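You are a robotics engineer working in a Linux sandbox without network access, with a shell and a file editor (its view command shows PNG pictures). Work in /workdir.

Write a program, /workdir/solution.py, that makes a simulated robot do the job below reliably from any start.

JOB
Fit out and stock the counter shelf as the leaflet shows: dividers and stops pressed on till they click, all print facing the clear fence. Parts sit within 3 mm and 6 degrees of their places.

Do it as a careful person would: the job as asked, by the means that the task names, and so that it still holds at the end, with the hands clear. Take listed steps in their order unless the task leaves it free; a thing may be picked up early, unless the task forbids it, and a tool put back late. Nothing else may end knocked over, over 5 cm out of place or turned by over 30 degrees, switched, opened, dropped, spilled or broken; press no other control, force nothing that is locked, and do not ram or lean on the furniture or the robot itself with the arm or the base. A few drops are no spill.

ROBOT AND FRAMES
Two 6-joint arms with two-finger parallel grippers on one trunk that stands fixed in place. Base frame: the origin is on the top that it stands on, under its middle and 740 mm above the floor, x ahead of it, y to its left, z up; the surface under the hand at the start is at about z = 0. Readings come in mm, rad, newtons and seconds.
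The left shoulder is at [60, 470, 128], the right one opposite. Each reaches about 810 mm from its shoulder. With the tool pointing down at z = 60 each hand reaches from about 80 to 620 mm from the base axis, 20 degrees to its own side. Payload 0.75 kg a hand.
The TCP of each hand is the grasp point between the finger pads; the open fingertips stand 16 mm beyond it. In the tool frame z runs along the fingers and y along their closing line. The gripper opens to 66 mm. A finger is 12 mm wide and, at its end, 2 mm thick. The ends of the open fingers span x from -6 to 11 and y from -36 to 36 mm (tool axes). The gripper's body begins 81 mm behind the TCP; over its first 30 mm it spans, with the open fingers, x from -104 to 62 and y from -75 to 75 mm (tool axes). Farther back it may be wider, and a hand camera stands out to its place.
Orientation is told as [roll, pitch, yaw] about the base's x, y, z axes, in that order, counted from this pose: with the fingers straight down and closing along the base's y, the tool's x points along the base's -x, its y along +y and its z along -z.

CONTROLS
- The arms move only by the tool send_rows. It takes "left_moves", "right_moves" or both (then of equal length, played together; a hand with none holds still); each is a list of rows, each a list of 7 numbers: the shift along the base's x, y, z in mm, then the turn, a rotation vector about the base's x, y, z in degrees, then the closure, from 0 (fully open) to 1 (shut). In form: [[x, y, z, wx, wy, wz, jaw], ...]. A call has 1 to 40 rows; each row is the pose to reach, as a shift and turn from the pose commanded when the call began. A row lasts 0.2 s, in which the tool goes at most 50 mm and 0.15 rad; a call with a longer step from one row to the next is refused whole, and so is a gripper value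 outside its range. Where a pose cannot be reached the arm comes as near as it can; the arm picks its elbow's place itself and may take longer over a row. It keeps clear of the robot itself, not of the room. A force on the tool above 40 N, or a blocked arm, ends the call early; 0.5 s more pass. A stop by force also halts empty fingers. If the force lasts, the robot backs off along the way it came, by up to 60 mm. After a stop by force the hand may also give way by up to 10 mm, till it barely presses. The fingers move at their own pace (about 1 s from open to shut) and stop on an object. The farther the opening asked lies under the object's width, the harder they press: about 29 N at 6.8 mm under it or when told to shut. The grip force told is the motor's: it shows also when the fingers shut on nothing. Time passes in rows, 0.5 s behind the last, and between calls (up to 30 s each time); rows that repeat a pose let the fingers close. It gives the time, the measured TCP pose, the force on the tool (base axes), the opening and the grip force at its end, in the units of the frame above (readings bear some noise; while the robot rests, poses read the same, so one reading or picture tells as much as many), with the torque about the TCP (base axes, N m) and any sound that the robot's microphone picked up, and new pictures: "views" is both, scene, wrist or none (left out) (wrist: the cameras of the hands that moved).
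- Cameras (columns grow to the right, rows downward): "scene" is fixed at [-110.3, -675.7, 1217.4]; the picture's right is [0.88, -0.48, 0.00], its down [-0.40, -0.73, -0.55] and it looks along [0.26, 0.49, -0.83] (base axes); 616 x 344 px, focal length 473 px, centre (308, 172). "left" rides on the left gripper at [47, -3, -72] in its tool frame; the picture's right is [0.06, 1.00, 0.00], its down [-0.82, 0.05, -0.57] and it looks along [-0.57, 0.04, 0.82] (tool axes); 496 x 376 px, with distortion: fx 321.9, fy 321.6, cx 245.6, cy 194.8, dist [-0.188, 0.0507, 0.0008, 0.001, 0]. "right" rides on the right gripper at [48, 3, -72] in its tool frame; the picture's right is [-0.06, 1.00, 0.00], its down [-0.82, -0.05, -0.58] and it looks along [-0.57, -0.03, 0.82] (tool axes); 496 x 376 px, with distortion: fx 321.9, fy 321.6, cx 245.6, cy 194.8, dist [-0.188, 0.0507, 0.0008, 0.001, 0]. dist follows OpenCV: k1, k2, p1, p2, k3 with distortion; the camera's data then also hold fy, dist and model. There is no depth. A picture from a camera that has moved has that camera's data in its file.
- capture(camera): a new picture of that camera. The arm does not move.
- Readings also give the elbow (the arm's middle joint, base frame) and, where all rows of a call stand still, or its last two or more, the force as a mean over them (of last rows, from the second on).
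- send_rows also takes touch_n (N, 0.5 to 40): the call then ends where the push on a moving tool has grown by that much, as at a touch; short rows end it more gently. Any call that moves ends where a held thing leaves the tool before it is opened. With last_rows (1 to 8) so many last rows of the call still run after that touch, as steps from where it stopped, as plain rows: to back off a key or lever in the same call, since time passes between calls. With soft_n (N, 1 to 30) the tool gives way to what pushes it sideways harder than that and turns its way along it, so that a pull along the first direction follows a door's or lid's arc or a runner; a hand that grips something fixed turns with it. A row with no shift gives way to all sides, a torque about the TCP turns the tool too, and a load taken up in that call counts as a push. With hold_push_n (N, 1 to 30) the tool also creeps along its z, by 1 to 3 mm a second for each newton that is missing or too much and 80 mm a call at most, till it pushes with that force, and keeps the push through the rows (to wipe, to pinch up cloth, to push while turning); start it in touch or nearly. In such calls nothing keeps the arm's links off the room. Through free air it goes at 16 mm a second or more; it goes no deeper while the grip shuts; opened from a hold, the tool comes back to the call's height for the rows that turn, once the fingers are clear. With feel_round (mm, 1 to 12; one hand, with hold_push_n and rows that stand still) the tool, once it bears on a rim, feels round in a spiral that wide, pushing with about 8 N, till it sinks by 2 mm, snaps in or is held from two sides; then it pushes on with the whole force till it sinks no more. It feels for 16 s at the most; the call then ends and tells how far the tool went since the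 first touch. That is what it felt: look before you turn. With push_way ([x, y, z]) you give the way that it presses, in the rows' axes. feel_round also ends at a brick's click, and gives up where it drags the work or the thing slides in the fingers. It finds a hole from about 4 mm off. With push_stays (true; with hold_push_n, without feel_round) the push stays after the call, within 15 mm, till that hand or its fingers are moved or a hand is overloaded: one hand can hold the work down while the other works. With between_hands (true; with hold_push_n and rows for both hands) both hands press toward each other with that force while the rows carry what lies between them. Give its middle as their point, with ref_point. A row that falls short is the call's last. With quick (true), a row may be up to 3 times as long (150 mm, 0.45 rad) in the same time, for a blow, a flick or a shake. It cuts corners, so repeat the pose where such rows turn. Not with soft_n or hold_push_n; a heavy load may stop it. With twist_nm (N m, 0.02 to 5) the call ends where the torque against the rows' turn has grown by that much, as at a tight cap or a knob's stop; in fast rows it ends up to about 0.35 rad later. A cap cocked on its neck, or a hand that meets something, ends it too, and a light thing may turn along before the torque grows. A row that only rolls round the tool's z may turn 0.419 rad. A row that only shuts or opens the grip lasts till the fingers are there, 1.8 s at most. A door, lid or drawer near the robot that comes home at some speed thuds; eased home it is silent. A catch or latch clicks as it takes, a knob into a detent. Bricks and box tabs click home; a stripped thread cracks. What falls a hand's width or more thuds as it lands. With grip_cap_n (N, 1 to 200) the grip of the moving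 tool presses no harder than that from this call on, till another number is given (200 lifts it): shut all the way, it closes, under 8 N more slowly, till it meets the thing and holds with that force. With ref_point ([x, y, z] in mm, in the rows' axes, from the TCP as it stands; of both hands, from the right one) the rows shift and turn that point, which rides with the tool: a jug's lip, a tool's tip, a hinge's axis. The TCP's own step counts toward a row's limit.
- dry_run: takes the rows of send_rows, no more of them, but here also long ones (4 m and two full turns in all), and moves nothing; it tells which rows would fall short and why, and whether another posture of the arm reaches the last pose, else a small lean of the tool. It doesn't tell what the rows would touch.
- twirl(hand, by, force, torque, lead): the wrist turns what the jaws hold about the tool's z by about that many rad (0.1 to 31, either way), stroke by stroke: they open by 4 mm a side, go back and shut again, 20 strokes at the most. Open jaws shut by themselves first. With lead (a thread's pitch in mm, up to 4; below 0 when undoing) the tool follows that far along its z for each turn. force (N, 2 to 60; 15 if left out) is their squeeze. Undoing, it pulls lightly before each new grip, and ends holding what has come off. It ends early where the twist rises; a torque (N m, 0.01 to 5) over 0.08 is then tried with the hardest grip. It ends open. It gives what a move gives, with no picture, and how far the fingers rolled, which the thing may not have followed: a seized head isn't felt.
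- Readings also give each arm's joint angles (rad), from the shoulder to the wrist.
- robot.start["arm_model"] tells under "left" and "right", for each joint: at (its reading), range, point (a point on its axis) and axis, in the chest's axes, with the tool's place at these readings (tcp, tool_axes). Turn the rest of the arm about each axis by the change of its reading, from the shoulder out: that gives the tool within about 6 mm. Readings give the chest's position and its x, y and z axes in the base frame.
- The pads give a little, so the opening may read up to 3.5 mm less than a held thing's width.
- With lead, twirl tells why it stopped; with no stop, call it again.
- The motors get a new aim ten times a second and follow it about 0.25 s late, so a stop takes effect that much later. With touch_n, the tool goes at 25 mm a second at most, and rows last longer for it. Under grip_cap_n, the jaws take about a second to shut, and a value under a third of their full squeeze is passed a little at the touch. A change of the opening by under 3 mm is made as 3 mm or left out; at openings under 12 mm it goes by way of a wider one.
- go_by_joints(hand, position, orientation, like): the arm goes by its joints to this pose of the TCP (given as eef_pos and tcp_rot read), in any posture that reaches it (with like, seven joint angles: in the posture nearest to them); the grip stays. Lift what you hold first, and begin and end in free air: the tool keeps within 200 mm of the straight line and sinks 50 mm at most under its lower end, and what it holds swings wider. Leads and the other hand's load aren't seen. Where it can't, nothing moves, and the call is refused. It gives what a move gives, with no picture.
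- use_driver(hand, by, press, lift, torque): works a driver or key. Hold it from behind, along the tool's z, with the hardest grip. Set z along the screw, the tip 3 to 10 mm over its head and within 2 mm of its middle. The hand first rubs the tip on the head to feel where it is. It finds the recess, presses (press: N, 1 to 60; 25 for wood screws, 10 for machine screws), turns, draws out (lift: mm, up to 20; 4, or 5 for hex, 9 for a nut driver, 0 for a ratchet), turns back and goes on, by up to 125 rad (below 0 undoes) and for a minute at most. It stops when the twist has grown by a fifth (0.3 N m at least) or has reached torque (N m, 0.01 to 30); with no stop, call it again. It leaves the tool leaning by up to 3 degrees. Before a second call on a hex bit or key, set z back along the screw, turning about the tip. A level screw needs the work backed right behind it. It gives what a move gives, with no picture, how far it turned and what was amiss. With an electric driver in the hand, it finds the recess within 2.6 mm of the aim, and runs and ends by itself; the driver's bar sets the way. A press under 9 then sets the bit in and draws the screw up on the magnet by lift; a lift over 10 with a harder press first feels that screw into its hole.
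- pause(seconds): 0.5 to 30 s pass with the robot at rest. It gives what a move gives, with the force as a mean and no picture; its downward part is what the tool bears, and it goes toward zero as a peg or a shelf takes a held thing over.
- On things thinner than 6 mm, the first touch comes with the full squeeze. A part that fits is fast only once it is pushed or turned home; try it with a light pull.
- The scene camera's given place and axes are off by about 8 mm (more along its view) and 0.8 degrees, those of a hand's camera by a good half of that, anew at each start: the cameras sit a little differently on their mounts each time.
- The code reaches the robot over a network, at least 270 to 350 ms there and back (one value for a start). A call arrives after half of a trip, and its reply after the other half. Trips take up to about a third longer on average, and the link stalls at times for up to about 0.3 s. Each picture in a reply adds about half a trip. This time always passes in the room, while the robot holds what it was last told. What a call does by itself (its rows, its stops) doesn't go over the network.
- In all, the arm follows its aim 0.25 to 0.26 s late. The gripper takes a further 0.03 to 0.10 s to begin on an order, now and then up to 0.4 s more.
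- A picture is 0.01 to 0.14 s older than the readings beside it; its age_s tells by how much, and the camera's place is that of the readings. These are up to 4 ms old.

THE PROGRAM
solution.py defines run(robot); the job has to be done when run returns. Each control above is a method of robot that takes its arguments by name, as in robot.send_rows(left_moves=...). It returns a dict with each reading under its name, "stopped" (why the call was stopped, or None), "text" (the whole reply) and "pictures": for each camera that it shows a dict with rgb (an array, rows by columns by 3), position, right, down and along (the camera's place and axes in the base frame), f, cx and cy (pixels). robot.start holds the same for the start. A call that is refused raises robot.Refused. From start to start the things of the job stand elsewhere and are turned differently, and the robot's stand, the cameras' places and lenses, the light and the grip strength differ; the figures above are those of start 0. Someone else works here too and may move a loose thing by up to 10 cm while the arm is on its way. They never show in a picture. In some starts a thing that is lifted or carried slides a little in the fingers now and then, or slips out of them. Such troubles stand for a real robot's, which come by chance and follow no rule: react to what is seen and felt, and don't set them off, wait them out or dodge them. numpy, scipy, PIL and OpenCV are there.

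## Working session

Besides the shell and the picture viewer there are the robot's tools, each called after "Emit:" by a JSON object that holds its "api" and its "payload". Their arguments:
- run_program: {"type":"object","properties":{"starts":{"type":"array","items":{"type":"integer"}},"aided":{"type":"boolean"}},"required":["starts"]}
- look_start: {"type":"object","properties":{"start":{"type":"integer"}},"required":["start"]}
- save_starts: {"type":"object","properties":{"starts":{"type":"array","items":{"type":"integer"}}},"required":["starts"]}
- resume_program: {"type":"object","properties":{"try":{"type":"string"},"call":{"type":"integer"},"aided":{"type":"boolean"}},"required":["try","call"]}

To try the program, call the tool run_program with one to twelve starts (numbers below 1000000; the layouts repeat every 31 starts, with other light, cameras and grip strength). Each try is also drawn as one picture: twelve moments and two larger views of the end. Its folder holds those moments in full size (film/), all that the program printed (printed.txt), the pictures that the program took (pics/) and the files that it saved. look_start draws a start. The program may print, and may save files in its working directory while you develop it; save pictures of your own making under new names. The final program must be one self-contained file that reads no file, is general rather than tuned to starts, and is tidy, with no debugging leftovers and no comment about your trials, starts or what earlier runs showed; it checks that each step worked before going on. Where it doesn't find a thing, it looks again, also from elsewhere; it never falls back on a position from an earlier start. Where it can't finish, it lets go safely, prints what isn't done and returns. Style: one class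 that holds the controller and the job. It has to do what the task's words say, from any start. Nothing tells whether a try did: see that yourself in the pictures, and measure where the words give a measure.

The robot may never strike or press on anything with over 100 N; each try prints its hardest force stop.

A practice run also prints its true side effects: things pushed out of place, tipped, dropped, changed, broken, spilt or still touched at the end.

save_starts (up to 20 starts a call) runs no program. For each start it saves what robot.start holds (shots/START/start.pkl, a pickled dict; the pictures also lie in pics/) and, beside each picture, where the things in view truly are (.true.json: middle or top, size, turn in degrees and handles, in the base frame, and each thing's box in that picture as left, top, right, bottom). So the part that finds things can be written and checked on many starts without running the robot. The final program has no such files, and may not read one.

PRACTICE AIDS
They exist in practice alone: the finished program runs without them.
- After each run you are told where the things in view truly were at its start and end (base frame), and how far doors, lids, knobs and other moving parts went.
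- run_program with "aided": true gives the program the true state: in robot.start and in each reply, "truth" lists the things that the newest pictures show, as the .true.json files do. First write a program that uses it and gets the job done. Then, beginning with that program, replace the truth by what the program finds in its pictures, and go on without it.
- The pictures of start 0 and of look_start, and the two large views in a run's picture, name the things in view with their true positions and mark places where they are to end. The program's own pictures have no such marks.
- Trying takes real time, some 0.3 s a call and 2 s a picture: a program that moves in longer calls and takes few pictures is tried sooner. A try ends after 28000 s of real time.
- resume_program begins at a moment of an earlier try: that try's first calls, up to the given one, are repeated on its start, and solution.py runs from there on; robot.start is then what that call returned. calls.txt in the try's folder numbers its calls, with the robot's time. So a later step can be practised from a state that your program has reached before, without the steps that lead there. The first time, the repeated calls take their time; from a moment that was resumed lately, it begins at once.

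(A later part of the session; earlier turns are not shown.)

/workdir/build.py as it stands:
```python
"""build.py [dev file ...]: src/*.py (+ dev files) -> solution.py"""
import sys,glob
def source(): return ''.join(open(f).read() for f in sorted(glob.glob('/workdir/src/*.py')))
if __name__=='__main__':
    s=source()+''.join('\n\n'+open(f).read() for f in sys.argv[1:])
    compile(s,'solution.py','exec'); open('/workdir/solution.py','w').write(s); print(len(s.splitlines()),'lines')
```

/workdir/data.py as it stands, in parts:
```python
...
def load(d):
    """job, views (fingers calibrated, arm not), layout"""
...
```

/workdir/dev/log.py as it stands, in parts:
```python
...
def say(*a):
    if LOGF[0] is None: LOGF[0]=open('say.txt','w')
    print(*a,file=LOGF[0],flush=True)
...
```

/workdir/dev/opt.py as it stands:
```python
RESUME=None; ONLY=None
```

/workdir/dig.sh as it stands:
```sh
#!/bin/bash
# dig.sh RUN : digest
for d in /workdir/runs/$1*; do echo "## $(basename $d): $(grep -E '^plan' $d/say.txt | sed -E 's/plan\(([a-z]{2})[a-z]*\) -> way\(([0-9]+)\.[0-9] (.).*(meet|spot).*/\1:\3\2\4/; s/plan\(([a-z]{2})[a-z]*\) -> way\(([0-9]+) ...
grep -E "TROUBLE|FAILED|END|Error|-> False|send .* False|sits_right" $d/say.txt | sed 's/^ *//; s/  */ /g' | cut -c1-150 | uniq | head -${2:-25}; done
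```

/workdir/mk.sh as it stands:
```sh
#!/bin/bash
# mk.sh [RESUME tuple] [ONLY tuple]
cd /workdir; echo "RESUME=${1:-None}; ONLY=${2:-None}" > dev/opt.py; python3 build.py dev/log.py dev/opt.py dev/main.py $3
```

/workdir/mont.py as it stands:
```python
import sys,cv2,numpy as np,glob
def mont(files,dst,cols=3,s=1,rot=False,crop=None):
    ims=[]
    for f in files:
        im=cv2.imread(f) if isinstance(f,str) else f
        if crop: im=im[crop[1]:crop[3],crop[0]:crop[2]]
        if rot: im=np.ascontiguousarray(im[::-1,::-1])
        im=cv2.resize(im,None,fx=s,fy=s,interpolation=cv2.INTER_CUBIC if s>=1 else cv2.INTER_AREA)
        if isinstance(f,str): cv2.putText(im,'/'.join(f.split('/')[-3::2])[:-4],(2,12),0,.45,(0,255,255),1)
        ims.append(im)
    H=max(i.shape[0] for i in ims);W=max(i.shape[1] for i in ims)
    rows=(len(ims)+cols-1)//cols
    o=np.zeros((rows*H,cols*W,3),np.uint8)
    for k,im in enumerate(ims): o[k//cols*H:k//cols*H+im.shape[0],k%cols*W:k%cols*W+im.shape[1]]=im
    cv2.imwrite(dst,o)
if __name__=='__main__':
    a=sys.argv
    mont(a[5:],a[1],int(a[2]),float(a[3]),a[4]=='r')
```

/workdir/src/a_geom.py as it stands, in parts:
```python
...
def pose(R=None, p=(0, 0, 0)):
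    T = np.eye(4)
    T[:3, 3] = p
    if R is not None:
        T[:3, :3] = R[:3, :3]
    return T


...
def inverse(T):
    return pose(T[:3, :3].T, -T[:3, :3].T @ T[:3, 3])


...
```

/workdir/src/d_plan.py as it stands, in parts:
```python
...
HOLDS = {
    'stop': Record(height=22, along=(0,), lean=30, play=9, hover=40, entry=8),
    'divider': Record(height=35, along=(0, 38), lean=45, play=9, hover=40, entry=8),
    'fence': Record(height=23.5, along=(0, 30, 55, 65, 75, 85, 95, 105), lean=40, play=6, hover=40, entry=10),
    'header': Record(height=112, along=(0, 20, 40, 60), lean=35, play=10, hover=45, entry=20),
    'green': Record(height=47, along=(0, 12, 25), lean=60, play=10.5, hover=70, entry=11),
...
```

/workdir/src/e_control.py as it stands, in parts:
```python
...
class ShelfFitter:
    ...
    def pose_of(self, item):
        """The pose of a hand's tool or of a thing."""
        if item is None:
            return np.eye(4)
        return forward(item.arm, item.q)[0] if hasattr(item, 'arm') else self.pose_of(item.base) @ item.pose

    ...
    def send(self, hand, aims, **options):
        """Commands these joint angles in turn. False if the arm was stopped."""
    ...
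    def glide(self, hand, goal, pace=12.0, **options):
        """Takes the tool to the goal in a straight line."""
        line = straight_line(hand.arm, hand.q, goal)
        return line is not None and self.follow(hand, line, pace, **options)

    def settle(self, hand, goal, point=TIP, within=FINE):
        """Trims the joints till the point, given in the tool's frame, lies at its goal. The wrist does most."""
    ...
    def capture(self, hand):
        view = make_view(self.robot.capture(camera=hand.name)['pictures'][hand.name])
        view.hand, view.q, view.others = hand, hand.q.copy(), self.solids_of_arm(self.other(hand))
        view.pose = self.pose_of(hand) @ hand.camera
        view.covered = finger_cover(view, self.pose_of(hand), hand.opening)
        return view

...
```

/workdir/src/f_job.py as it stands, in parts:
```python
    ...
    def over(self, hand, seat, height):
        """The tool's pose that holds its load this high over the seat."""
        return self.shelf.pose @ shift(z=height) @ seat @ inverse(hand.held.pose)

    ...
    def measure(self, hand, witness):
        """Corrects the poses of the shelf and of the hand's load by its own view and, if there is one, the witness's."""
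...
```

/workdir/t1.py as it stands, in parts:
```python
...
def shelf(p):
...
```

```bash
cd /workdir && cat dev/log.py dev/main.py off.py ed.py w1.py; ls runs | tail -8
```

```text
import pickle, time
np.set_printoptions(precision=1,suppress=True,linewidth=200)
class Rec:
    """records all calls and replies"""
    def __init__(s,robot):
        s.r=robot; s.start=robot.start; s.Refused=robot.Refused; s.calls=[('start',{},robot.start)]; s.truth={}; s.npic=0
    def __getattr__(s,name):
        f=getattr(s.r,name)
        def g(**kw):
            r=f(**kw); s.calls.append((name,kw,r)); s.npic+=len(r.get('pictures') or {}); return r
        return g
    def save(s): pickle.dump(s.calls,open('log.pkl','wb'))
def true_things(r):
    t=r.get('truth') or []
    return t if isinstance(t,list) else t['things']
LOGF=[None]
def say(*a):
    if LOGF[0] is None: LOGF[0]=open('say.txt','w')
    print(*a,file=LOGF[0],flush=True)
def save_state(j,name='state.pkl'):
    for v in j.views: v.slopes=v.tints=None
    pickle.dump({k:v for k,v in vars(j).items() if k not in('robot','reply')},open(name,'wb'))
def load_state(path,robot):
    j=ShelfFitter.__new__(ShelfFitter); vars(j).update(pickle.load(open(path,'rb'))); j.robot=robot; j.read(robot.start); return j
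KIND={'counter shelf':'shelf','front fence':'fence','header board':'header','dish bar pack':'green','freshener pack':'blue','rose soap pack':'red','lane divider':'divider','back stop':'stop','panel holder':'holder'}
def true_pose(t):
    k=KIND.get(t['name']); c=t['centre']
    if k=='stop': return shift(*c)@about('z',t['yaw'])@about('x',t['tilt'])@shift(z=-21)
    return shift(c[0],c[1],t['foot_top_z'][0])@about('z',t['yaw']+(90 if k=='divider' else 0))
def layout(C):
    out=[]
    for n,k,r in C:
        for t in true_things(r):
            if not any(o['name']==t['name'] and norm(np.array(o['centre'])-t['centre'])<5 for o in out): out.append(t)
    return out
def shot(view,name): cv2.imwrite(name+'.png',view.rgb[...,::-1])
import traceback, os, functools
def fmt(a):
    if isinstance(a,Record):
        if hasattr(a,'arm'): return a.name
        if hasattr(a,'kind'): return a.kind
        if hasattr(a,'rgb'): return f'view{getattr(a,"n","")}'
        if hasattr(a,'tips'): return f'g(x{a.tips[0]:.0f} c{a.cost:.1f})'
        if hasattr(a,'first'): return f'way({a.cost:.1f} '+' > '.join(h.hand.name+fmt(h.grasp) for h in (a.first,a.last) if h)+(' meet'+fmt(a.meeting) if a.meeting is not None else '')+(' spot'+fmt(a.spot) if a.spot is not None else '')+')'
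        return '?'
    if isinstance(a,np.ndarray): return str(a[:3,3].round().astype(int)) if a.shape==(4,4) else ''
    if callable(a) or isinstance(a,(list,tuple)): return ''
    return str(a)
def instrument(j,rec,stop_at=None):
    depth=[0]; t0=time.time()
    def truth_of(th):
        T=true_things(rec.calls[-1][2]); S=[t for t in T if t['name']=='counter shelf']; P=[t for t in T if KIND.get(t['name'])==th.kind]
        if not S or not P: return ''
        c=apply(j.pose_of(th),SHAPES[th.kind].middle); t=min(P,key=lambda t:norm(c-t['centre']))
        return f'true {apply(inverse(true_pose(S[0])),t["centre"])} yaw {(t["yaw"]-S[0]["yaw"]+180)%360-180:.0f} tilt {t.get("tilt")}'
    def wrap(name,before=True):
        f=getattr(j,name)
        def g(*a,**k):
            if before: say('  '*depth[0]+f'{name}('+' '.join(map(fmt,a))+f') #{len(rec.calls)-1+rec.base} t{j.reply["t"]:.0f} r{time.time()-t0:.0f}')
            depth[0]+=1
            try: r=f(*a,**k)
            except RuntimeError as e:
                if not hasattr(e,'told'): e.told=1; say('  '*depth[0]+'TROUBLE',e)
                raise
            finally: depth[0]-=1
            x=''
            if name=='register': x=f' {last[0].score:.2f}/{last[0].count}'
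            if name=='sits_right': x=f' {(inverse(j.shelf.pose)@j.pose_of(a[0])-a[1])[:3,3]} '+truth_of(a[0])
            if not before or (r is not None): say('  '*depth[0]+f'{name}('+('' if before else ' '.join(map(fmt,a)))+') -> '+fmt(r)+x)
            return r
        setattr(j,name,g)
    for n in ('survey','pick_up','hand_over','set_down','slide_shelf','insert','recover','search_again','read_print'): wrap(n)
    for n in ('plan','enter','push_home','sits_right','register'): wrap(n,False)
    cap=j.capture
    def capture(hand):
        v=cap(hand); v.n=rec.npic; v.truth=true_things(rec.calls[-1][2]); return v
    j.capture=capture
    last=[None]; bf=best_fit
    def best_fit_(*a,**k): last[0]=bf(*a,**k); return last[0]
    globals()['best_fit']=best_fit_
    rf=j.refit
    def refit(views,thing,spread,tries=8):
        view=views[0]; T=j.pose_of(thing); shape=j.shape_of(thing); bl=j.solids(thing); r=rf(views,thing,spread,tries); f=last[0]; d=difference(f.pose@shift(*shape.middle),T@shift(*shape.middle))
        if VERBOSE or not r: say('  '*depth[0]+f'refit {thing.kind} v{view.n}{view.hand.name[0]} {f.score:.2f}/{f.count}',d[:3],np.degrees(d[3:]),'' if r else 'FAILED')
        im=view.__dict__.setdefault('im',view.rgb[...,::-1].copy())
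        for p in project(view,apply(f.pose,shape.points[visible_samples(view,shape,f.pose,bl)]))[0]: cv2.circle(im,tuple(np.round(p).astype(int).tolist()),0,(0,255,255) if r else (0,0,255),-1)
        cv2.imwrite(f'v{view.n}.jpg',im,[1,92]); return r
    j.refit=refit
    snd=j.send
    def send(hand,aims,**o):
        r=snd(hand,aims,**o); x=j.reply
        if not r or x.get('heard'): say('  '*depth[0]+'send',hand.name,r,x['stopped'],x.get('heard'),hand.force,'OOR' if 'out of reach' in x['text'] else '',f'#{len(rec.calls)-1+rec.base}')
        return r
    j.send=send
    ms=j.measure
    def measure(hand,w):
        dump(j,f'm{rec.npic+1}.pkl',rec) if KEEP else 0
        ms(hand,w); th=hand.held; rel=inverse(j.shelf.pose)@j.pose_of(th); s=''
        s=truth_of(th)
        if w is not None:
            im=w.rgb[...,::-1].copy()
            for it in (th,j.shelf):
                sh=j.shape_of(it); Tt=j.pose_of(it)
                for p in project(w,apply(Tt,sh.points[visible_samples(w,sh,Tt,j.solids(it))]))[0]: cv2.circle(im,tuple(np.round(p).astype(int).tolist()),0,(0,255,255),-1)
            cv2.imwrite(f'v{w.n}.jpg',im,[1,92])
        say('  '*depth[0]+'measure',fmt(w),apply(rel,SHAPES[th.kind].middle),np.degrees(turn_vector(rel)),s)
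    j.measure=measure
    for n in ('glide','press','settle'):
        def mk(n):
            f=getattr(j,n)
            def g(hand,*a,**k):
                n0=len(rec.calls); r=f(hand,*a,**k)
                if hand.held and VERBOSE:
                    rel=inverse(j.shelf.pose)@j.pose_of(hand.held); seat=min(PLACES[hand.held.kind],key=lambda s:abs(s[0,3]-rel[0,3])); d=rel[:3,3]-seat[:3,3]
                    if norm(d)<32: say('  '*depth[0]+n,a[1:] if n=='press' else len(rec.calls)-n0,d,f'yaw {(heading(rel)-heading(seat)+90)%180-90:.2f} F',hand.force)
                return r
            setattr(j,n,g)
        mk(n)
    adv=j.advance
    def advance(kind):
        n=len(rec.calls)-1+rec.base; say(f'== {kind} #{n}'); dump(j,f'state{n}.pkl',rec); return adv(kind)
    j.advance=advance
VERBOSE=True; KEEP=True
def dump(j,name,rec):
    if not os.path.exists('views.pkl'):
        for v in j.views: v.slopes=v.tints=None
        pickle.dump([{**vars(v),'hand':v.hand.name} for v in j.views],open('views.pkl','wb'))
    pickle.dump(({k:v for k,v in vars(j).items() if k not in('robot','reply','views') and not callable(v)},rec.npic),open(name,'wb'))
def restore(d,n,robot):
    j=ShelfFitter.__new__(ShelfFitter); st,npic=pickle.load(open(f'{d}/state{n}.pkl','rb')); vars(j).update(st); j.robot=robot
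    j.views=[Record(**{**v,'hand':j.hands[v['hand']=='right']}) for v in pickle.load(open(f'{d}/views.pkl','rb'))]
    if robot is not None: robot.base=n; robot.npic=npic; j.read(robot.start)
    return j
def run(robot):
    rec=Rec(robot); rec.base=0
    try:
        if RESUME: j=restore('/workdir/runs/'+RESUME[0],RESUME[1],rec); j.survey=lambda:None
        else: j=ShelfFitter(rec)
        instrument(j,rec)
        if ONLY:
            j.survey()
            for k in ONLY: j.fill((k,))
        else: j.work()
        say('END',{k:len(j.free_seats(k)) for k in PLACES if j.free_seats(k)},len(rec.calls),rec.npic,j.reply['t'])
    except Exception: say(traceback.format_exc()); raise
    finally: rec.save()
exec(open('data.py').read())
exec(open('dev/log.py').read()); RESUME=ONLY=None; exec(open('dev/main.py').read())
def calls(d): return pickle.load(open(f'runs/{d}/log.pkl','rb'))
def view_of(j,C,n,base=0):
    """the view with picture number n; j's readings are set to that moment"""
    k=base
    for name,kw,r in C[1:]:
        if name=='send_rows': j.read(r)
        if name=='capture':
            k+=1
            if k==n:
                j.robot=Replay(None); j.robot.next=r; v=ShelfFitter.capture(j,j.hands[kw['camera']=='right']); v.n=n; v.truth=true_things(r); return v
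def crop(v,items,centre,r=45,s=6):
    im=cv2.resize(v.rgb[...,::-1],None,fx=s,fy=s,interpolation=cv2.INTER_CUBIC)
    for sh,T,bl in items:
        for p in project(v,apply(T,sh.points[visible_samples(v,sh,T,bl)]))[0]: cv2.circle(im,tuple(np.round((p+.5)*s-.5).astype(int).tolist()),1,(0,255,255),-1)
    c=project(v,np.array(centre,float))[0]; x,y=np.clip(c-r,0,(496-2*r,376-2*r)).astype(int)
    return im[y*s:(y+2*r)*s,x*s:(x+2*r)*s]
class Dry:
    Refused=KeyError
    def dry_run(s,**k): return {'text':'ok'}
def at(d,n):
    j=restore('runs/'+d,n,None); j.robot=Dry(); return j
def sub(path, old, new):
    path='/workdir/'+path; s=open(path).read(); assert s.count(old)>=1, (path, old); open(path,'w').write(s.replace(old,new,1))
def between(path, a, b, new):
    path='/workdir/'+path; s=open(path).read(); i=s.index(a); k=s.index(b,i) if b else len(s); open(path,'w').write(s[:i]+new+s[k:])
"""offline planner on true layouts"""
exec(open('data.py').read())
import json
exec(open('dev/main.py').read().split('def instrument')[0])
class Fake:
    def __init__(s,n): s.start=pickle.load(open(f'shots/{n}/start.pkl','rb'))
    def dry_run(s,**k): return {'text':'ok'}
def lay(n):
    T={}
    for f in glob.glob(f'shots/{n}/pics/*.true.json'):
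        for t in json.load(open(f))['things']: T[(t['name'],tuple(t['centre']))]=t
    return list(T.values())
def setup(n):
    global bare_table
    j=ShelfFitter(Fake(n)); L=lay(n); other=[]; j.fixtures=list(j.body)
    for t in L:
        k=KIND.get(t['name']); T=true_pose(t)
        if k=='leaflet': j.fixtures=j.fixtures+[solid(T@shift(0,-96)@about('x',-28),(-218,-3,0),(218,90,303))]
        elif k is None: other.append(T[:2,3])
        elif k not in PANELS:
            th=[x for x in j.things if x.kind==k and x.lost][0]; th.pose=T; th.lost=False
    for t in L:
        if t['name']=='header board':
            T=true_pose(t); h=j.things[3]
            if (inverse(j.holder.pose)@T)[1,3]<0: j.holder.pose=j.holder.pose@about('z',180)
            j.put(h,T,j.holder)
    for th in j.things: th.print_known=True
    for h in j.hands: h.q=natural_joints(h.arm,tool_pose((330,SIDE[h.name]*520,330),0))
    def bare_table(v,cells):
        b=np.ones(cells.shape[:2])
        for o in other: b[np.linalg.norm(cells[...,:2]-o,axis=2)<70]=0
        return b
    return j
if __name__=='__main__':
  for n in map(int,sys.argv[1:]):
    j=setup(n); o=[]; t0=time.time()
    for k in PLACES:
        o.append('|'+k[:2])
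        for _ in range(12):
            if not j.free_seats(k): break
            try: w=j.plan(k)
            except RuntimeError as e:
                o.append(f'!!{e}'); th=[t for t in j.things if t.kind==k and not t.home]
                for t,s in zip(th,j.free_seats(k)): t.base,t.pose,t.home,t.lost=j.shelf,s,True,False
                break
            n1=w.first.hand.name[0]
            for h in j.hands: h.held=None
            if w.thing.home: j.shelf.pose=w.spot; j.shelf_slid=True; o.append(f'{n1}SLIDE{w.cost:.0f}')
            elif w.spot is not None: w.thing.pose=w.spot; w.thing.base=None; o.append(f'{n1}S{w.cost:.0f}'+('' if w.thing.kind==k else w.thing.kind)+('' if w.first.grasp.square else 'skew'))
            elif w.last.seat is None: h=w.last.hand; h.grasp=w.last.grasp; j.carry(h,w.thing,inverse(h.grasp.pose)); o.append(f'{n1}PASS{w.cost:.0f}')
            else: w.thing.base,w.thing.pose,w.thing.home=j.shelf,w.last.seat,True; o.append(n1+('H' if w.meeting is not None else '')+f'{w.cost:.0f}')
    print(n,' '.join(o),f'({time.time()-t0:.0f}s)',flush=True)
027_start3
028_start1
029_start24
030_start24
031_start1
031_start2
031_start3
031_start5
```

```bash
cd /workdir && ./dig.sh 031 12; grep -n "== header" runs/031_start2/say.txt; sed -n '/== header/,$p' runs/031_start2/say.txt | cut -c1-170 | head -120
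```

```text
## 031_start1: st:l8H st:l9H st:l14H st:l8H st:l8H st:l8H st:l8H st:l8H st:l8H st:l8H 
enter(right [89 1 18] view64) -> False
TROUBLE no path to where the hands meet
END {'stop': 1, 'divider': 4, 'fence': 1, 'green': 1, 'blue': 1, 'red': 1, 'header': 1} 435 69 581.6
## 031_start2: st:l9H st:r24S st:l8H st:r24S st:l8H di:r12 di:r0 di:r0 di:l8S di:r0 fe:r10 gr:r0 gr:r0 gr:r0 gr:r0 bl:r0 re:r0 he:r0 he:r4 he:r6 
enter(right [10 1 18] view74) -> False
refit divider v87r 0.31/251 [-1.6 -1. -2.6] [-3.8 5.3 0.1] FAILED
enter(right [-133 0 18] view86) -> False
refit divider v92r 0.33/63 [ 0.1 0.1 -2.4] [ 0.6 -0.8 0.3] FAILED
enter(right [-24 0 18] view101) -> False
sits_right(fence [ 0 -64 18] ) -> True [0.1 0.3 0.4] true [ -0.6 -63.8 35. ] yaw -180 tilt 0
TROUBLE no path to the place of the green
send right False stopped in row 16 (right hand): the held thing left the tool; the commanded pose is now the measured one thud [ 0.5 -0.4 -0.6] #881
TROUBLE no path to the place of the green
sits_right(green [-79 -33 18] ) -> True [-0.4 0.1 0.5] true [-78.7 -31.8 52. ] yaw 0 tilt 0
refit blue v130r 0.30/118 [-0.6 0.7 -0.7] [1.5 1.1 0.8] FAILED
sits_right(blue [ 10 -33 18] ) -> True [-0.2 -0.6 0.5] true [ 10.3 -33.4 63. ] yaw -1 tilt 0
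## 031_start3: st:r8H st:l8H st:l8H di:l0 di:l8S di:r0 di:l0 di:l0 fe:r10 gr:r0 bl:r0 re:r0 re:r0 re:r0 re:r0 re:r0 re:r0 re:r0 re:r0 
sits_right(fence [ 0 -64 18] ) -> True [-0.2 -0.2 0.2] true [ -0.7 -64.3 35. ] yaw -180 tilt 0
sits_right(green [-79 -33 18] ) -> True [-0.7 0.7 0.5] true [-80. -32.2 52. ] yaw 0 tilt 0
sits_right(blue [ 10 -33 18] ) -> True [-0.9 -1. 0.4] true [ 9. -33.8 63. ] yaw -1 tilt 0
TROUBLE no path to the place of the red
END {'red': 1, 'header': 1} 787 125 1184.3
## 031_start5: st:l8H st:l8H st:l10H di:r0 di:r0 di:l8S di:r0 di:l3 fe:r10 gr:r0 re:r0 
sits_right(fence [ 0 -64 18] ) -> True [-0.6 0.1 0.1] true [ 0.2 -64.4 35. ] yaw -180 tilt 0
sits_right(green [-79 -33 18] ) -> True [-0.7 -0.5 0.4] true [-79.7 -34.8 52. ] yaw 1 tilt 0
refit shelf v112r 0.90/10 [-0.4 0.5 -1.1] [ 0. -0.1 0.3] FAILED
TROUBLE the shelf is not where it was
TROUBLE the shelf was not found
END {'blue': 1, 'red': 1, 'header': 1} 1046 320 2080.2
386:== header #1130
472:== header #1252
553:== header #1373
== header #1130
  read_print(header) #1130 t1477 r652
    refit holder v143r 0.82/251 [-1.1  0.3 -0. ] [-0.1  0.3 -0.4] 
plan(header) -> way(0.2 rightg(x0 c0.1) > rightg(x0 c0.1))
pick_up(right header g(x0 c0.1)) #1150 t1493 r659
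  refit holder v144r 0.73/262 [1.2 1.5 0.4] [-0.2 -0.9  0.2] 
  refit holder v145r 0.68/244 [ 0.  -0.9  0.4] [-0.1  0.1 -0. ] 
insert(right [ 0 67 18]) #1161 t1519 r665
  refit shelf v146r 0.71/590 [ 0.5 -0.  -0.2] [ 0.1  0.2 -0.2] 
  refit header v146r 0.73/38 [ 0.2 -0.3  0.3] [-0.4 -0.4  0.1] 
  measure None [ -2.6  68.3 142.7] [2.  1.1 0. ] true [ -3.6  68.2 140. ] yaw 0 tilt 2
  glide 1 [-0.6  0.3 28.5] yaw 0.09 F [1.1 1.2 0.9]
    refit shelf v148r 0.71/569 [-0.3  0.2  0.3] [0.1 0.1 0.3] 
    register(view147) -> True 0.64/1115
    refit header v148r 0.80/207 [ 1.9 -1.6 -2.8] [ 0.4 -0.4 -0.2] 
    measure view147 [ -3.   66.4 110.2] [-0.6  0.3 -0.5] true [ -2.  67. 111.] yaw 0 tilt 0
    glide 1 [-1.3  1.1 20.1] yaw 0.06 F [-1.2 -2.6  3. ]
    settle 6 [-0.1 -0.3 22.9] yaw 0.04 F [ 0.4 -0.3  1.4]
    glide 1 [-0.8 -2.3 19.1] yaw 0.23 F [ 1.7 -4.7 14.8]
    press (7, 0) [-0.4 -1.4 19.1] yaw 0.12 F [ 0.7 -2.7 15. ]
    press (7, 2) [-0.2 -0.5 19. ] yaw 0.03 F [ 1.1 -2.  15.6]
    press (7, 3.5) [-0.2 -0.7 18.9] yaw 0.02 F [ 1.8 -2.5 15.3]
  enter(right [ 0 67 18] view147) -> False
  glide 1 [-3.   6.  20.4] yaw 0.59 F [ 0.4 -0.4 -2.8]
    refit shelf v150r 0.71/556 [-0.4 -0.  -0.2] [ 0.1 -0.1  0.2] 
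    register(view149) -> True 0.65/1108
    refit header v150r 0.72/206 [ 0.1  0.3 -0.5] [ 0.4 -0.  -0.1] 
    measure view149 [ -2.1  70.7 105.9] [0.5 0.3 0.2] true [ -0.7  72.2 107. ] yaw 1 tilt 1
    glide 1 [-1.1  2.  20.1] yaw -0.05 F [-1.8 -2.7 -2.2]
    settle 5 [ 0.5  0.3 23.4] yaw 0.23 F [-0.1 -0.2  0.3]
    glide 1 [ 1.6 -1.5 19.7] yaw -0.01 F [0.8 2.4 3.7]
    press (7, 0) [-0.4 -0.5 19.5] yaw 0.06 F [-0.8  0.6  0. ]
    press (7, 2) [-1.7  0.6 19.4] yaw -0.04 F [ 0.1 -0.6  2.2]
    press (7, 3.5) [-1.8  0.  19.3] yaw -0.04 F [-0.6  1.3  2.5]
  enter(right [ 0 67 18] view149) -> False
  glide 1 [-2.1  2.8 21.5] yaw -0.14 F [ 0.1 -2.  -1.2]
    refit shelf v152r 0.74/503 [ 0.1 -0.3 -0.1] [-0.1 -0.1 -0.2] 
    register(view151) -> True 0.64/1105
    refit header v152r 0.79/208 [-0.5 -0.  -2.5] [0.5 0.8 0. ] 
    measure view151 [ -0.9  68.8 104.8] [ 1.4 -0.1  0. ] true [  0.3  70.2 106. ] yaw 0 tilt 2
    glide 1 [-0.2 -1.8 25. ] yaw -0.07 F [ 0.7  0.2 -3.1]
    settle 8 [-0.4 -0.6 23.3] yaw 0.09 F [ 0.9  0.  -0.3]
    glide 1 [ 2.3 -2.4 19.3] yaw -0.05 F [0.6 2.  0.8]
    press (7, 0) [ 0.7 -0.5 19.6] yaw -0.05 F [0.7 1.6 1.5]
    press (7, 2) [-0.4  1.  19.4] yaw 0.08 F [-0.2  0.1  0.3]
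    press (7, 3.5) [-1.   2.2 19.4] yaw 0.20 F [-1.1 -0.4 -0.4]
  enter(right [ 0 67 18] view151) -> False
  glide 1 [-1.2  1.3 22.3] yaw -0.11 F [-0.3 -2.1 -2.9]
    refit shelf v154r 0.74/513 [0.3 0.3 0.1] [ 0. -0. -0.] 
    register(view153) -> True 0.65/1104
    refit header v154r 0.79/208 [-0.2  0.  -0.2] [-0.   0.1  0. ] 
    measure view153 [ -0.4  67.8 107.6] [ 0.9  0.6 -0.1] true [  0.6  68.8 108. ] yaw 0 tilt 2
    glide 1 [ 1.3 -2.5 27. ] yaw -0.14 F [0.4 2.  2.1]
    settle 8 [ 0.   1.2 23.4] yaw 0.03 F [-0.2  0.7  1.4]
    glide 1 [-0.2 -1.3 19.1] yaw -0.01 F [2.1 2.  1.2]
    press (7, 0) [-1.4 -1.3 19.1] yaw -0.01 F [1.1 2.9 1.1]
    press (7, 2) [-2.2  0.  18.7] yaw -0.24 F [0.5 2.4 2.5]
    press (7, 3.5) [-2.2 -0.4 18.6] yaw -0.13 F [0.5 2.8 1.5]
  enter(right [ 0 67 18] view153) -> False
  glide 1 [-3.   3.5 20.5] yaw 0.29 F [-1.  -2.4 -2.6]
    refit shelf v156r 0.73/504 [-0.   0.5  0.3] [ 0.1 -0.1 -0. ] 
    register(view155) -> True 0.65/1103
    refit header v156r 0.79/205 [-0.1  0.4 -0.2] [ 0.4  0.  -0.1] 
    measure view155 [ -1.9  68.7 105.8] [0.8 0.6 0.2] true [ -0.3  69.4 107. ] yaw 0 tilt 2
    glide 1 [ 0.5  0.1 25.2] yaw -0.30 F [-0.5  0.1 -2.2]
    settle 2 [ 0.3  0.3 21.9] yaw 0.07 F [ 0.7 -0.1 -0.4]
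    glide 1 [ 0.4 -0.5 18.9] yaw 0.13 F [ 0.8 -1.2  6.8]
    press (7, 0) [-0.   0.3 18.7] yaw 0.02 F [ 0.9 -0.5  7.3]
    press (7, 2) [-0.2  0.4 18.7] yaw 0.02 F [ 0.2 -0.2  9.2]
    press (7, 3.5) [-1.2  0.5 18.8] yaw -0.04 F [ 0.2 -0.6  7.6]
  enter(right [ 0 67 18] view155) -> False
  glide 1 [-1.3  3.1 24.4] yaw 0.18 F [ 0.4  0.8 -3. ]
    refit shelf v158r 0.74/523 [-0.4 -0.5 -0.4] [-0.1 -0.  -0.1] 
    register(view157) -> True 0.65/1107
    refit header v158r 0.78/219 [-0.6  0.5 -0.1] [0.3 0.4 0.1] 
    measure view157 [ -0.7  69.1 110.3] [ 0.3 -0.6  0.3] true [  0.3  70.2 111. ] yaw 1 tilt 1
    glide 1 [-1.3 -0.9 21.4] yaw -0.25 F [ 0.7 -2.1 -0.7]
    settle 8 [-0.2 -0.  23.2] yaw -0.13 F [0.3 1.3 0.2]
    glide 1 [ 2.2 -1.5 18.8] yaw 0.02 F [0.8 2.2 0.1]
    press (7, 0) [ 1.   0.2 19.3] yaw 0.42 F [-0.1  1.9  2.9]
    press (7, 2) [-0.6  0.4 19.7] yaw 0.53 F [0.1 2.1 3.6]
    press (7, 3.5) [-1.6  0.7 19.4] yaw 0.48 F [-0.1 -0.8  0.9]
  enter(right [ 0 67 18] view157) -> False
  glide 1 [-1.4  2.6 20.7] yaw -0.23 F [-0.6 -1.8 -2.3]
  TROUBLE the header does not go home
recover() #1251 t1682 r741
== header #1252
plan(header) -> way(4.6 rightg(x4 c0.0) > rightg(x4 c0.0))
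insert(right [ 0 67 18]) #1284 t1684 r749
  refit shelf v160r 0.73/562 [ 0.3 -0.3  0.5] [-0.  -0.1 -0.2] 
  refit header v160r 0.79/45 [-0.4  0.6  0. ] [0.7 0.5 0. ] 
  measure None [  1.2  67.4 128.8] [-0.  -1.1 -0. ] true [  2.  69. 130.] yaw 0 tilt 1
  glide 1 [-2.1  0.  27.3] yaw 0.38 F [1.7 0.1 0.7]
    refit shelf v162r 0.73/526 [ 0.1  0.5 -0.3] [0.  0.1 0.1] 
    register(view161) -> True 0.64/1148
    refit header v162r 0.79/212 [ 0.3 -0.7 -0.2] [-0.9 -0.4 -0. ] 
    measure view161 [ -2.3  67.5 112.4] [0.8 1.8 0.3] true [ -1.4  67.8 113. ] yaw 1 tilt 2
    glide 1 [ 1.7 -0.7 26.3] yaw 0.45 F [0.3 1.6 0.5]
    settle 8 [-0.5 -0.3 23.2] yaw -0.09 F [ 1.3  1.1 -0.7]
    glide 1 [ 0.2 -0.6 19.5] yaw -0.22 F [0.7 1.9 5.8]
    press (7, 0) [-0.4  1.7 19.4] yaw -0.10 F [-0.4  1.4  3.6]
    press (7, 2) [-1.4  2.3 19.4] yaw -0.21 F [0.7 0.8 3.6]
    press (7, 3.5) [-2.5  2.7 19.2] yaw -0.15 F [0.1 1.  5.8]
  enter(right [ 0 67 18] view161) -> False
  glide 1 [-2.7  3.2 20.2] yaw 0.34 F [-0.4 -0.5 -1.9]
    refit shelf v164r 0.74/490 [-0.4 -0.2  0. ] [ 0.1 -0.   0.1] 
    register(view163) -> True 0.64/1099
    refit header v164r 0.80/206 [-0.   0.3 -0.4] [ 0.5  0.1 -0.1] 
    measure view163 [ -1.4  67.9 105.5] [0.5 0.5 0.1] true [ -0.  68. 106.] yaw 0 tilt 1
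    glide 1 [ 0.7  0.4 25.2] yaw 0.04 F [-0.4  0.  -1.4]
    settle 5 [ 0.4  0.2 23.1] yaw -0.34 F [-0.9 -2.4 -2.1]
    glide 1 [ 2.6 -3.4 21.1] yaw 0.38 F [1.3 1.1 1.1]
    press (7, 0) [-0.9 -1.3 21.2] yaw 0.33 F [ 1.4  0.6 -1.2]
    press (7, 2) [-1.9  0.5 21.3] yaw 0.56 F [ 0.5 -0.5 -0.7]
    press (7, 3.5) [-2.  -1.2 21.2] yaw 0.78 F [ 0.9 -0.6 -0.2]
  enter(right [ 0 67 18] view163) -> False
  glide 1 [-0.2  3.4 21.7] yaw -0.72 F [-0.6 -0.3 -1.9]
    refit shelf v166r 0.72/541 [ 0.4 -0.2 -0.1] [ 0.1 -0.  -0. ] 
    register(view165) -> True 0.64/1100
    refit header v166r 0.80/212 [-0.1  0.   0.1] [0.  0.2 0.1] 
```

```bash
cd /workdir && cat data.py; ls runs/031_start2 | head -30; ls runs/031_start2 | wc -l; ls start0/pics; python3 - <<'E'
import json
d=json.load(open('/workdir/shots/2/pics/000_scene.true.json'))
for t in d['things']: print({k:v for k,v in t.items() if k!='box'})
E
```

```text
import pickle,glob,os,numpy as np,build,time,sys
from mont import mont
exec(build.source())
np.set_printoptions(precision=1,suppress=True,linewidth=200)
KIND={'counter shelf':'shelf','front fence':'fence','header board':'header','dish bar pack':'green','freshener pack':'blue','rose soap pack':'red','lane divider':'divider','back stop':'stop','panel holder':'holder','counter shelf leaflet':'leaflet','offer sign leaflet':'leaflet'}
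def true_things(r):
    t=r.get('truth') or []
    return t if isinstance(t,list) else t['things']
def true_pose(t):
    k=KIND.get(t['name']); c=t['centre']
    if k=='stop': return shift(*c)@about('z',t['yaw'])@about('x',t['tilt'])@shift(z=-21)
    return shift(c[0],c[1],t['foot_top_z'][0])@about('z',t['yaw']+(90 if k=='divider' else 0))
def layout(C):
    out=[]
    for n,k,r in C:
        for t in true_things(r):
            if not any(o['name']==t['name'] and norm(np.array(o['centre'])-t['centre'])<5 for o in out): out.append(t)
    return out
class Replay:
    def __init__(s,start): s.start=start; s.next=None
    def capture(s,camera): return s.next
def load(d):
    """job, views (fingers calibrated, arm not), layout"""
    C=pickle.load(open(d+'/log.pkl','rb')); rp=Replay(C[0][2]); j=ShelfFitter(rp); V=[]; done=set()
    for n,k,r in C[1:]:
        if n=='send_rows': j.read(r)
        if n=='capture':
            h=j.hands[k['camera']]; rp.next=r
            if h.name not in done: done.add(h.name); assert j.find_fingers(h)
            else: V.append(j.capture(h))
    return j,V,layout(C)
def draw(im,view,kind,T,col=(0,255,255),s=1):
    sh=SHAPES[kind]; i=visible_samples(view,sh,T,[])
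    for p in project(view,apply(T,sh.points[i]))[0]: cv2.circle(im,tuple(np.round((p+.5)*s-.5).astype(int).tolist()),0,col,-1)
    return im
def bgr(view,s=1): return cv2.resize(view.rgb[...,::-1],None,fx=s,fy=s,interpolation=cv2.INTER_CUBIC) if s!=1 else view.rgb[...,::-1].copy()
SURVEYS=sorted(glob.glob('runs/011_start*'))
def load_cal(d):
    j,V,L=load(d); E,Ts=pickle.load(open(d+'/cal.pkl','rb'))
    for h,e in zip(j.hands.values(),E): h.errors=e; h.arm=corrected_arm(h,e)
    for v in V: v.pose=forward(v.hand.arm,v.q)[0]@v.hand.camera
    T=true_pose([t for t in L if t['name']=='counter shelf'][0]); G=Ts@inverse(T)
    return j,V,[Record(kind=KIND.get(t['name'],t['name']),pose=G@true_pose(t),t=t) for t in L],Ts
calls.txt
film
film.png
log.pkl
m100.pkl
m102.pkl
m104.pkl
m107.pkl
m109.pkl
m122.pkl
m124.pkl
m130.pkl
m132.pkl
m138.pkl
m140.pkl
m146.pkl
m148.pkl
m150.pkl
m152.pkl
m154.pkl
m156.pkl
m158.pkl
m160.pkl
m162.pkl
m164.pkl
m166.pkl
m168.pkl
m170.pkl
m172.pkl
m174.pkl
207
000_left.json
000_left.png
000_right.json
000_right.png
000_scene.json
000_scene.png
{'name': 'counter shelf', 'centre': [141.0, -244.0, 19.0], 'size': [296.0, 156.0, 38.0], 'yaw': 126.0, 'tilt': 0, 'foot_top_z': [0.0, 38.0]}
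{'name': 'front fence', 'centre': [410.0, -440.0, 25.0], 'size': [270.0, 4.0, 34.0], 'yaw': -90.0, 'tilt': 0, 'foot_top_z': [8.0, 42.0]}
{'name': 'header board', 'centre': [458.0, -440.0, 76.0], 'size': [180.0, 4.0, 135.0], 'yaw': -90.0, 'tilt': 0, 'foot_top_z': [8.0, 143.0]}
{'name': 'dish bar pack', 'centre': [564.0, -466.0, 34.0], 'size': [90.0, 45.0, 68.0], 'yaw': 36.0, 'tilt': 0, 'foot_top_z': [0.0, 68.0]}
{'name': 'freshener pack', 'centre': [288.0, -473.0, 45.0], 'size': [50.0, 45.0, 90.0], 'yaw': 51.0, 'tilt': 0, 'foot_top_z': [0.0, 90.0]}
{'name': 'rose soap pack', 'centre': [194.0, -598.0, 38.0], 'size': [70.0, 45.0, 75.0], 'yaw': 4.0, 'tilt': 0, 'foot_top_z': [0.0, 75.0]}
{'name': 'lane divider', 'centre': [193.0, -34.0, 28.0], 'size': [14.0, 108.0, 55.0], 'yaw': -89.0, 'tilt': 0, 'foot_top_z': [0.0, 55.0]}
{'name': 'lane divider', 'centre': [249.0, 5.0, 28.0], 'size': [14.0, 108.0, 55.0], 'yaw': -97.0, 'tilt': 0, 'foot_top_z': [0.0, 55.0]}
{'name': 'lane divider', 'centre': [286.0, 47.0, 28.0], 'size': [14.0, 108.0, 55.0], 'yaw': -96.0, 'tilt': 0, 'foot_top_z': [0.0, 55.0]}
{'name': 'lane divider', 'centre': [269.0, 123.0, 28.0], 'size': [14.0, 108.0, 55.0], 'yaw': -107.0, 'tilt': 0, 'foot_top_z': [0.0, 55.0]}
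{'name': 'back stop', 'centre': [334.0, -54.0, 6.0], 'size': [32.0, 17.0, 42.0], 'yaw': -159.0, 'tilt': 101, 'foot_top_z': [-6.0, 18.0]}
{'name': 'back stop', 'centre': [410.0, -229.0, 6.0], 'size': [32.0, 17.0, 42.0], 'yaw': 75.0, 'tilt': 101, 'foot_top_z': [-6.0, 18.0]}
{'name': 'back stop', 'centre': [426.0, -133.0, 6.0], 'size': [32.0, 17.0, 42.0], 'yaw': 108.0, 'tilt': 101, 'foot_top_z': [-6.0, 18.0]}
{'name': 'figure seven tile', 'centre': [345.0, 387.0, 35.0], 'size': [34.0, 12.0, 53.0], 'yaw': -90.0, 'tilt': 0, 'foot_top_z': [8.0, 61.0]}
{'name': 'figure nine tile', 'centre': [345.0, 339.0, 35.0], 'size': [34.0, 12.0, 53.0], 'yaw': -90.0, 'tilt': 0, 'foot_top_z': [8.0, 61.0]}
{'name': 'offer sign leaflet', 'centre': [604.0, 510.0, 133.0], 'size': [420.0, 193.0, 265.0], 'yaw': -90.0, 'tilt': 0, 'foot_top_z': [0.0, 265.0]}
```

```bash
cd /workdir && grep -l feel_round runs/*/calls.txt t*.py u*.py dev/* src_027/* 2>/dev/null; ls runs | tr '\n' ' '; ls dev; sed -n '553,640p' runs/031_start2/say.txt | cut -c1-150 | grep -v refit
```

```text
002_start1 004_start0 005_start0 005_start1 005_start13 006_start2 006_start5 007_start3 007_start4 008_start0 009_start0 010_start0 011_start31 011_start32 011_start33 011_start34 011_start35 011_start36 011_start37 011_start38 011_start39 011_start40 012_start3 013_start3 014_start4 015_start4 016_start4 017_start4 018_start4 019_start4 020_start4 021_start4 022_start4 023_start4 024_start4 025_start4 026_start4 027_start0 027_start1 027_start2 027_start3 028_start1 029_start24 030_start24 031_start1 031_start2 031_start3 031_start5 cal.py
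grip.py
log.py
main.py
opt.py
probe.py
survey.py
x1.py
x2.py
x3.py
x4.py
x5.py
== header #1373
plan(header) -> way(6.3 rightg(x4 c0.0) > rightg(x4 c0.0))
insert(right [ 0 67 18]) #1403 t1856 r826
  measure None [  2.3  67.4 127.3] [ 1.  -0.6  0.8] true [  2.8  68.4 128. ] yaw 1 tilt 1
    register(view175) -> True 0.65/1156
    measure view175 [ -2.   69.2 117.8] [1.2 0.5 0. ] true [ -0.6  67.2 118. ] yaw 0 tilt 0
    settle 8 [-1.2 -0.3 22.6] yaw -0.23 F [1.1 0.5 0.9]
    glide 0 [-1.2 -0.3 22.6] yaw -0.23 F [1.1 0.5 0.9]
    press (7, 0) [-2.6  2.  21.3] yaw -0.23 F [-0.4  0.2  0.9]
    press (7, 2) [-6.9  4.  19. ] yaw -0.27 F [ 1.3  0.5 -0.1]
    press (7, 3.5) [-10.5   5.1  16.9] yaw -0.09 F [0.1 0.4 1. ]
  enter(right [ 0 67 18] view175) -> False
  glide 0 [-10.5   5.1  16.9] yaw -0.09 F [0.1 0.4 1. ]
    register(view177) -> True 0.64/1148
    measure view177 [ -9.3  69.6 102. ] [-0.5  2.2 -0.3] true [ -7.2  68.3 103. ] yaw 0 tilt 2
    glide 1 [-3.4  3.  17.5] yaw -0.27 F [ 0.1 -1.4 -3.1]
    settle 8 [ 1.1 -0.4 23.8] yaw 0.08 F [-0.2 -0.2 -1.5]
    glide 1 [ 0.5 -0.5 15.3] yaw 0.06 F [-0.9  0.7  1.3]
  enter(right [ 0 67 18] view177) -> True
    glide 1 [ 1.2 -0.4  0.4] yaw 0.13 F [ 1.3 -2.9  8.4]
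  push_home(right [ 0 67 18]) -> True
    register(view179) -> True 0.64/1144
    register(view180) -> True 0.67/668
  sits_right(header [ 0 67 18] ) -> True [-0.3 -1.3 -1.1] true [ 1. 66. 86.] yaw 0 tilt 0
END {} 1441 180 1939.1
```

View /workdir/runs/031_start2/film.png

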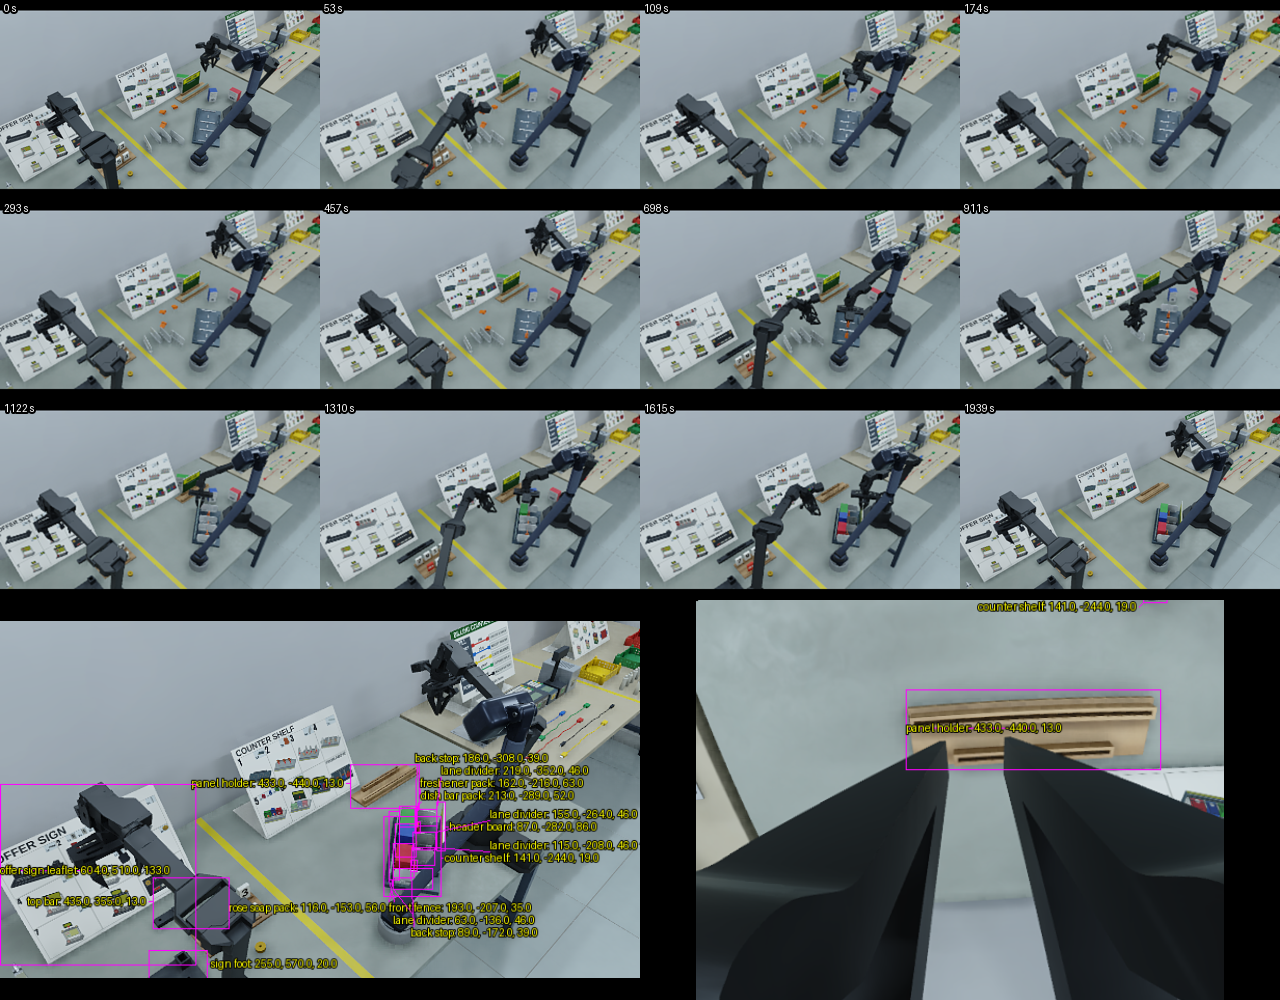

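```bash
cd /workdir && sed -n 1160,1175p runs/031_start2/calls.txt | cut -c1-200; cat > dev/x6.py <<'E'
def enter_(self, hand, seat, witness):
    thing, entry = hand.held, HOLDS[hand.held.kind].entry
    self.measure(hand, witness)
    self.glide(hand, self.over(hand, seat, entry + 3), 6)
    self.settle(hand, self.over(hand, seat, entry + 2), thing.pose[:3, 3])
    self.send(hand, [hand.aim]*3, hold_push_n=8, feel_round=3.5, push_way=[0,0,-1])
    say(self.reply['text'][:700], (inverse(self.shelf.pose)@self.pose_of(thing)-seat)[:3,3], hand.force, self.reply['t'])
    self.measure(hand, witness and self.capture(witness.hand))
    return False
ShelfFitter.enter=enter_
ShelfFitter.recover=lambda s: 1/0
E
./mk.sh "('031_start2',1130)" "('header',)" dev/x6.py
```

```text
1160 1516.7 s send_rows
1161 1518.7 s send_rows
1162 1525.0 s send_rows
1163 1525.4 s capture
1164 1528.3 s send_rows
1165 1533.3 s send_rows
1166 1533.7 s capture
1167 1534.2 s capture
1168 1538.2 s send_rows
1169 1539.5 s send_rows
1170 1540.8 s send_rows
1171 1542.0 s send_rows
1172 1543.3 s send_rows
1173 1544.5 s send_rows
1174 1545.8 s send_rows
1175 1547.5 s send_rows
2038 lines
```

Emit:
{"api": "resume_program", "payload": {"try": "031_start2", "call": 1130, "aided": true}}

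```text
start 2: the program crashed; ended at 1689 s after 106 calls; force stops 0; side effects: ln header is still touched; picture: runs/032_start2/film.png
truly, at the start (base frame, mm): counter shelf middle [141.0, -244.0, 19.0], turned 126.0 degrees; front fence middle [410.0, -440.0, 25.0], turned -90.0 degrees; header board middle [458.0, -440.0, 76.0], turned -90.0 degrees; dish bar pack middle [564.0, -466.0, 34.0], turned 36.0 degrees; freshener pack middle [288.0, -473.0, 45.0], turned 51.0 degrees; rose soap pack middle [194.0, -598.0, 38.0], turned 4.0 degrees; lane divider middle [193.0, -34.0, 28.0], turned -89.0 degrees; lane divider middle [249.0, 5.0, 28.0], turned -97.0 degrees; lane divider middle [286.0, 47.0, 28.0], turned -96.0 degrees; lane divider middle [269.0, 123.0, 28.0], turned -107.0 degrees; back stop middle [334.0, -54.0, 6.0], turned -159.0 degrees; back stop middle [410.0, -229.0, 6.0], turned 75.0 degrees; back stop middle [426.0, -133.0, 6.0], turned 108.0 degrees; figure seven tile middle [345.0, 387.0, 35.0], turned -90.0 degrees; figure nine tile middle [345.0, 339.0, 35.0], turned -90.0 degrees; offer sign leaflet middle [604.0, 510.0, 133.0], turned -90.0 degrees
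truly, at the end (base frame, mm): counter shelf middle [141.0, -244.0, 19.0], turned 126.0 degrees; front fence middle [193.0, -207.0, 35.0], turned -54.0 degrees; header board middle [92.0, -277.0, 106.0], turned 126.0 degrees; dish bar pack middle [213.0, -289.0, 52.0], turned 126.0 degrees; freshener pack middle [162.0, -216.0, 63.0], turned 125.0 degrees; rose soap pack middle [116.0, -153.0, 56.0], turned 126.0 degrees; lane divider middle [115.0, -208.0, 46.0], turned -54.0 degrees; lane divider middle [63.0, -136.0, 46.0], turned -54.0 degrees; lane divider middle [218.0, -352.0, 46.0], turned 126.0 degrees; lane divider middle [155.0, -264.0, 46.0], turned 126.0 degrees; back stop middle [89.0, -172.0, 39.0], turned -55.0 degrees; back stop middle [186.0, -308.0, 39.0], turned -54.0 degrees; back stop middle [135.0, -236.0, 39.0], turned 126.0 degrees; figure four tile middle [275.0, 267.0, 35.0], turned -90.0 degrees; counter shelf leaflet middle [591.0, -160.0, 133.0], turned -90.0 degrees; panel holder middle [433.0, -440.0, 13.0], turned -90.0 degrees
Trouble: the header does not go home.
Traceback (most recent call last):
  File "solution.py", line 1857, in fill
    self.advance(min(missing, key=self.pick_cost) if missing[1:] else missing[0])
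    ~~~~~~~~~~~~^^^^^^^^^^^^^^^^^^^^^^^^^^^^^^^^^^^^^^^^^^^^^^^^^^^^^^^^^^^^^^^^^
  File "solution.py", line 2000, in advance
    n=len(rec.calls)-1+rec.base; say(f'== {kind} #{n}'); dump(j,f'state{n}.pkl',rec); return adv(kind)
                                                                                             ~~~^^^^^^
  File "solution.py", line 1828, in advance
    return way.last.seat is None or self.insert(way.last.hand, way.last.seat)
                                    ~~~~~~~~~~~^^^^^^^^^^^^^^^^^^^^^^^^^^^^^^
  File "solution.py", line 1940, in g
    try: r=f(*a,**k)
           ~^^^^^^^^
  File "solution.py", line 1796, in insert
    require(False, f'the {thing.kind} does not go home')
    ~~~~~~~^^^^^^^^^^^^^^^^^^^^^^^^^^^^^^^^^^^^^^^^^^^^^
  File "solution.py", line 90, in require
    raise RuntimeError(trouble)
RuntimeError: the header does not go home

During handling of the above exception, another exception occurred:

Traceback (most recent call last):
  File "solution.py", line 2021, in run
    for k in ONLY: j.fill((k,))
                   ~~~~~~^^^^^^
  File "solution.py", line 1861, in fill
    self.recover()
    ~~~~~~~~~~~~^^
  File "solution.py", line 1940, in g
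    try: r=f(*a,**k)
           ~^^^^^^^^
  File "solution.py", line 2038, in <lambda>
    ShelfFitter.recover=lambda s: 1/0
                                  ~^~
ZeroDivisionError: division by zero
```

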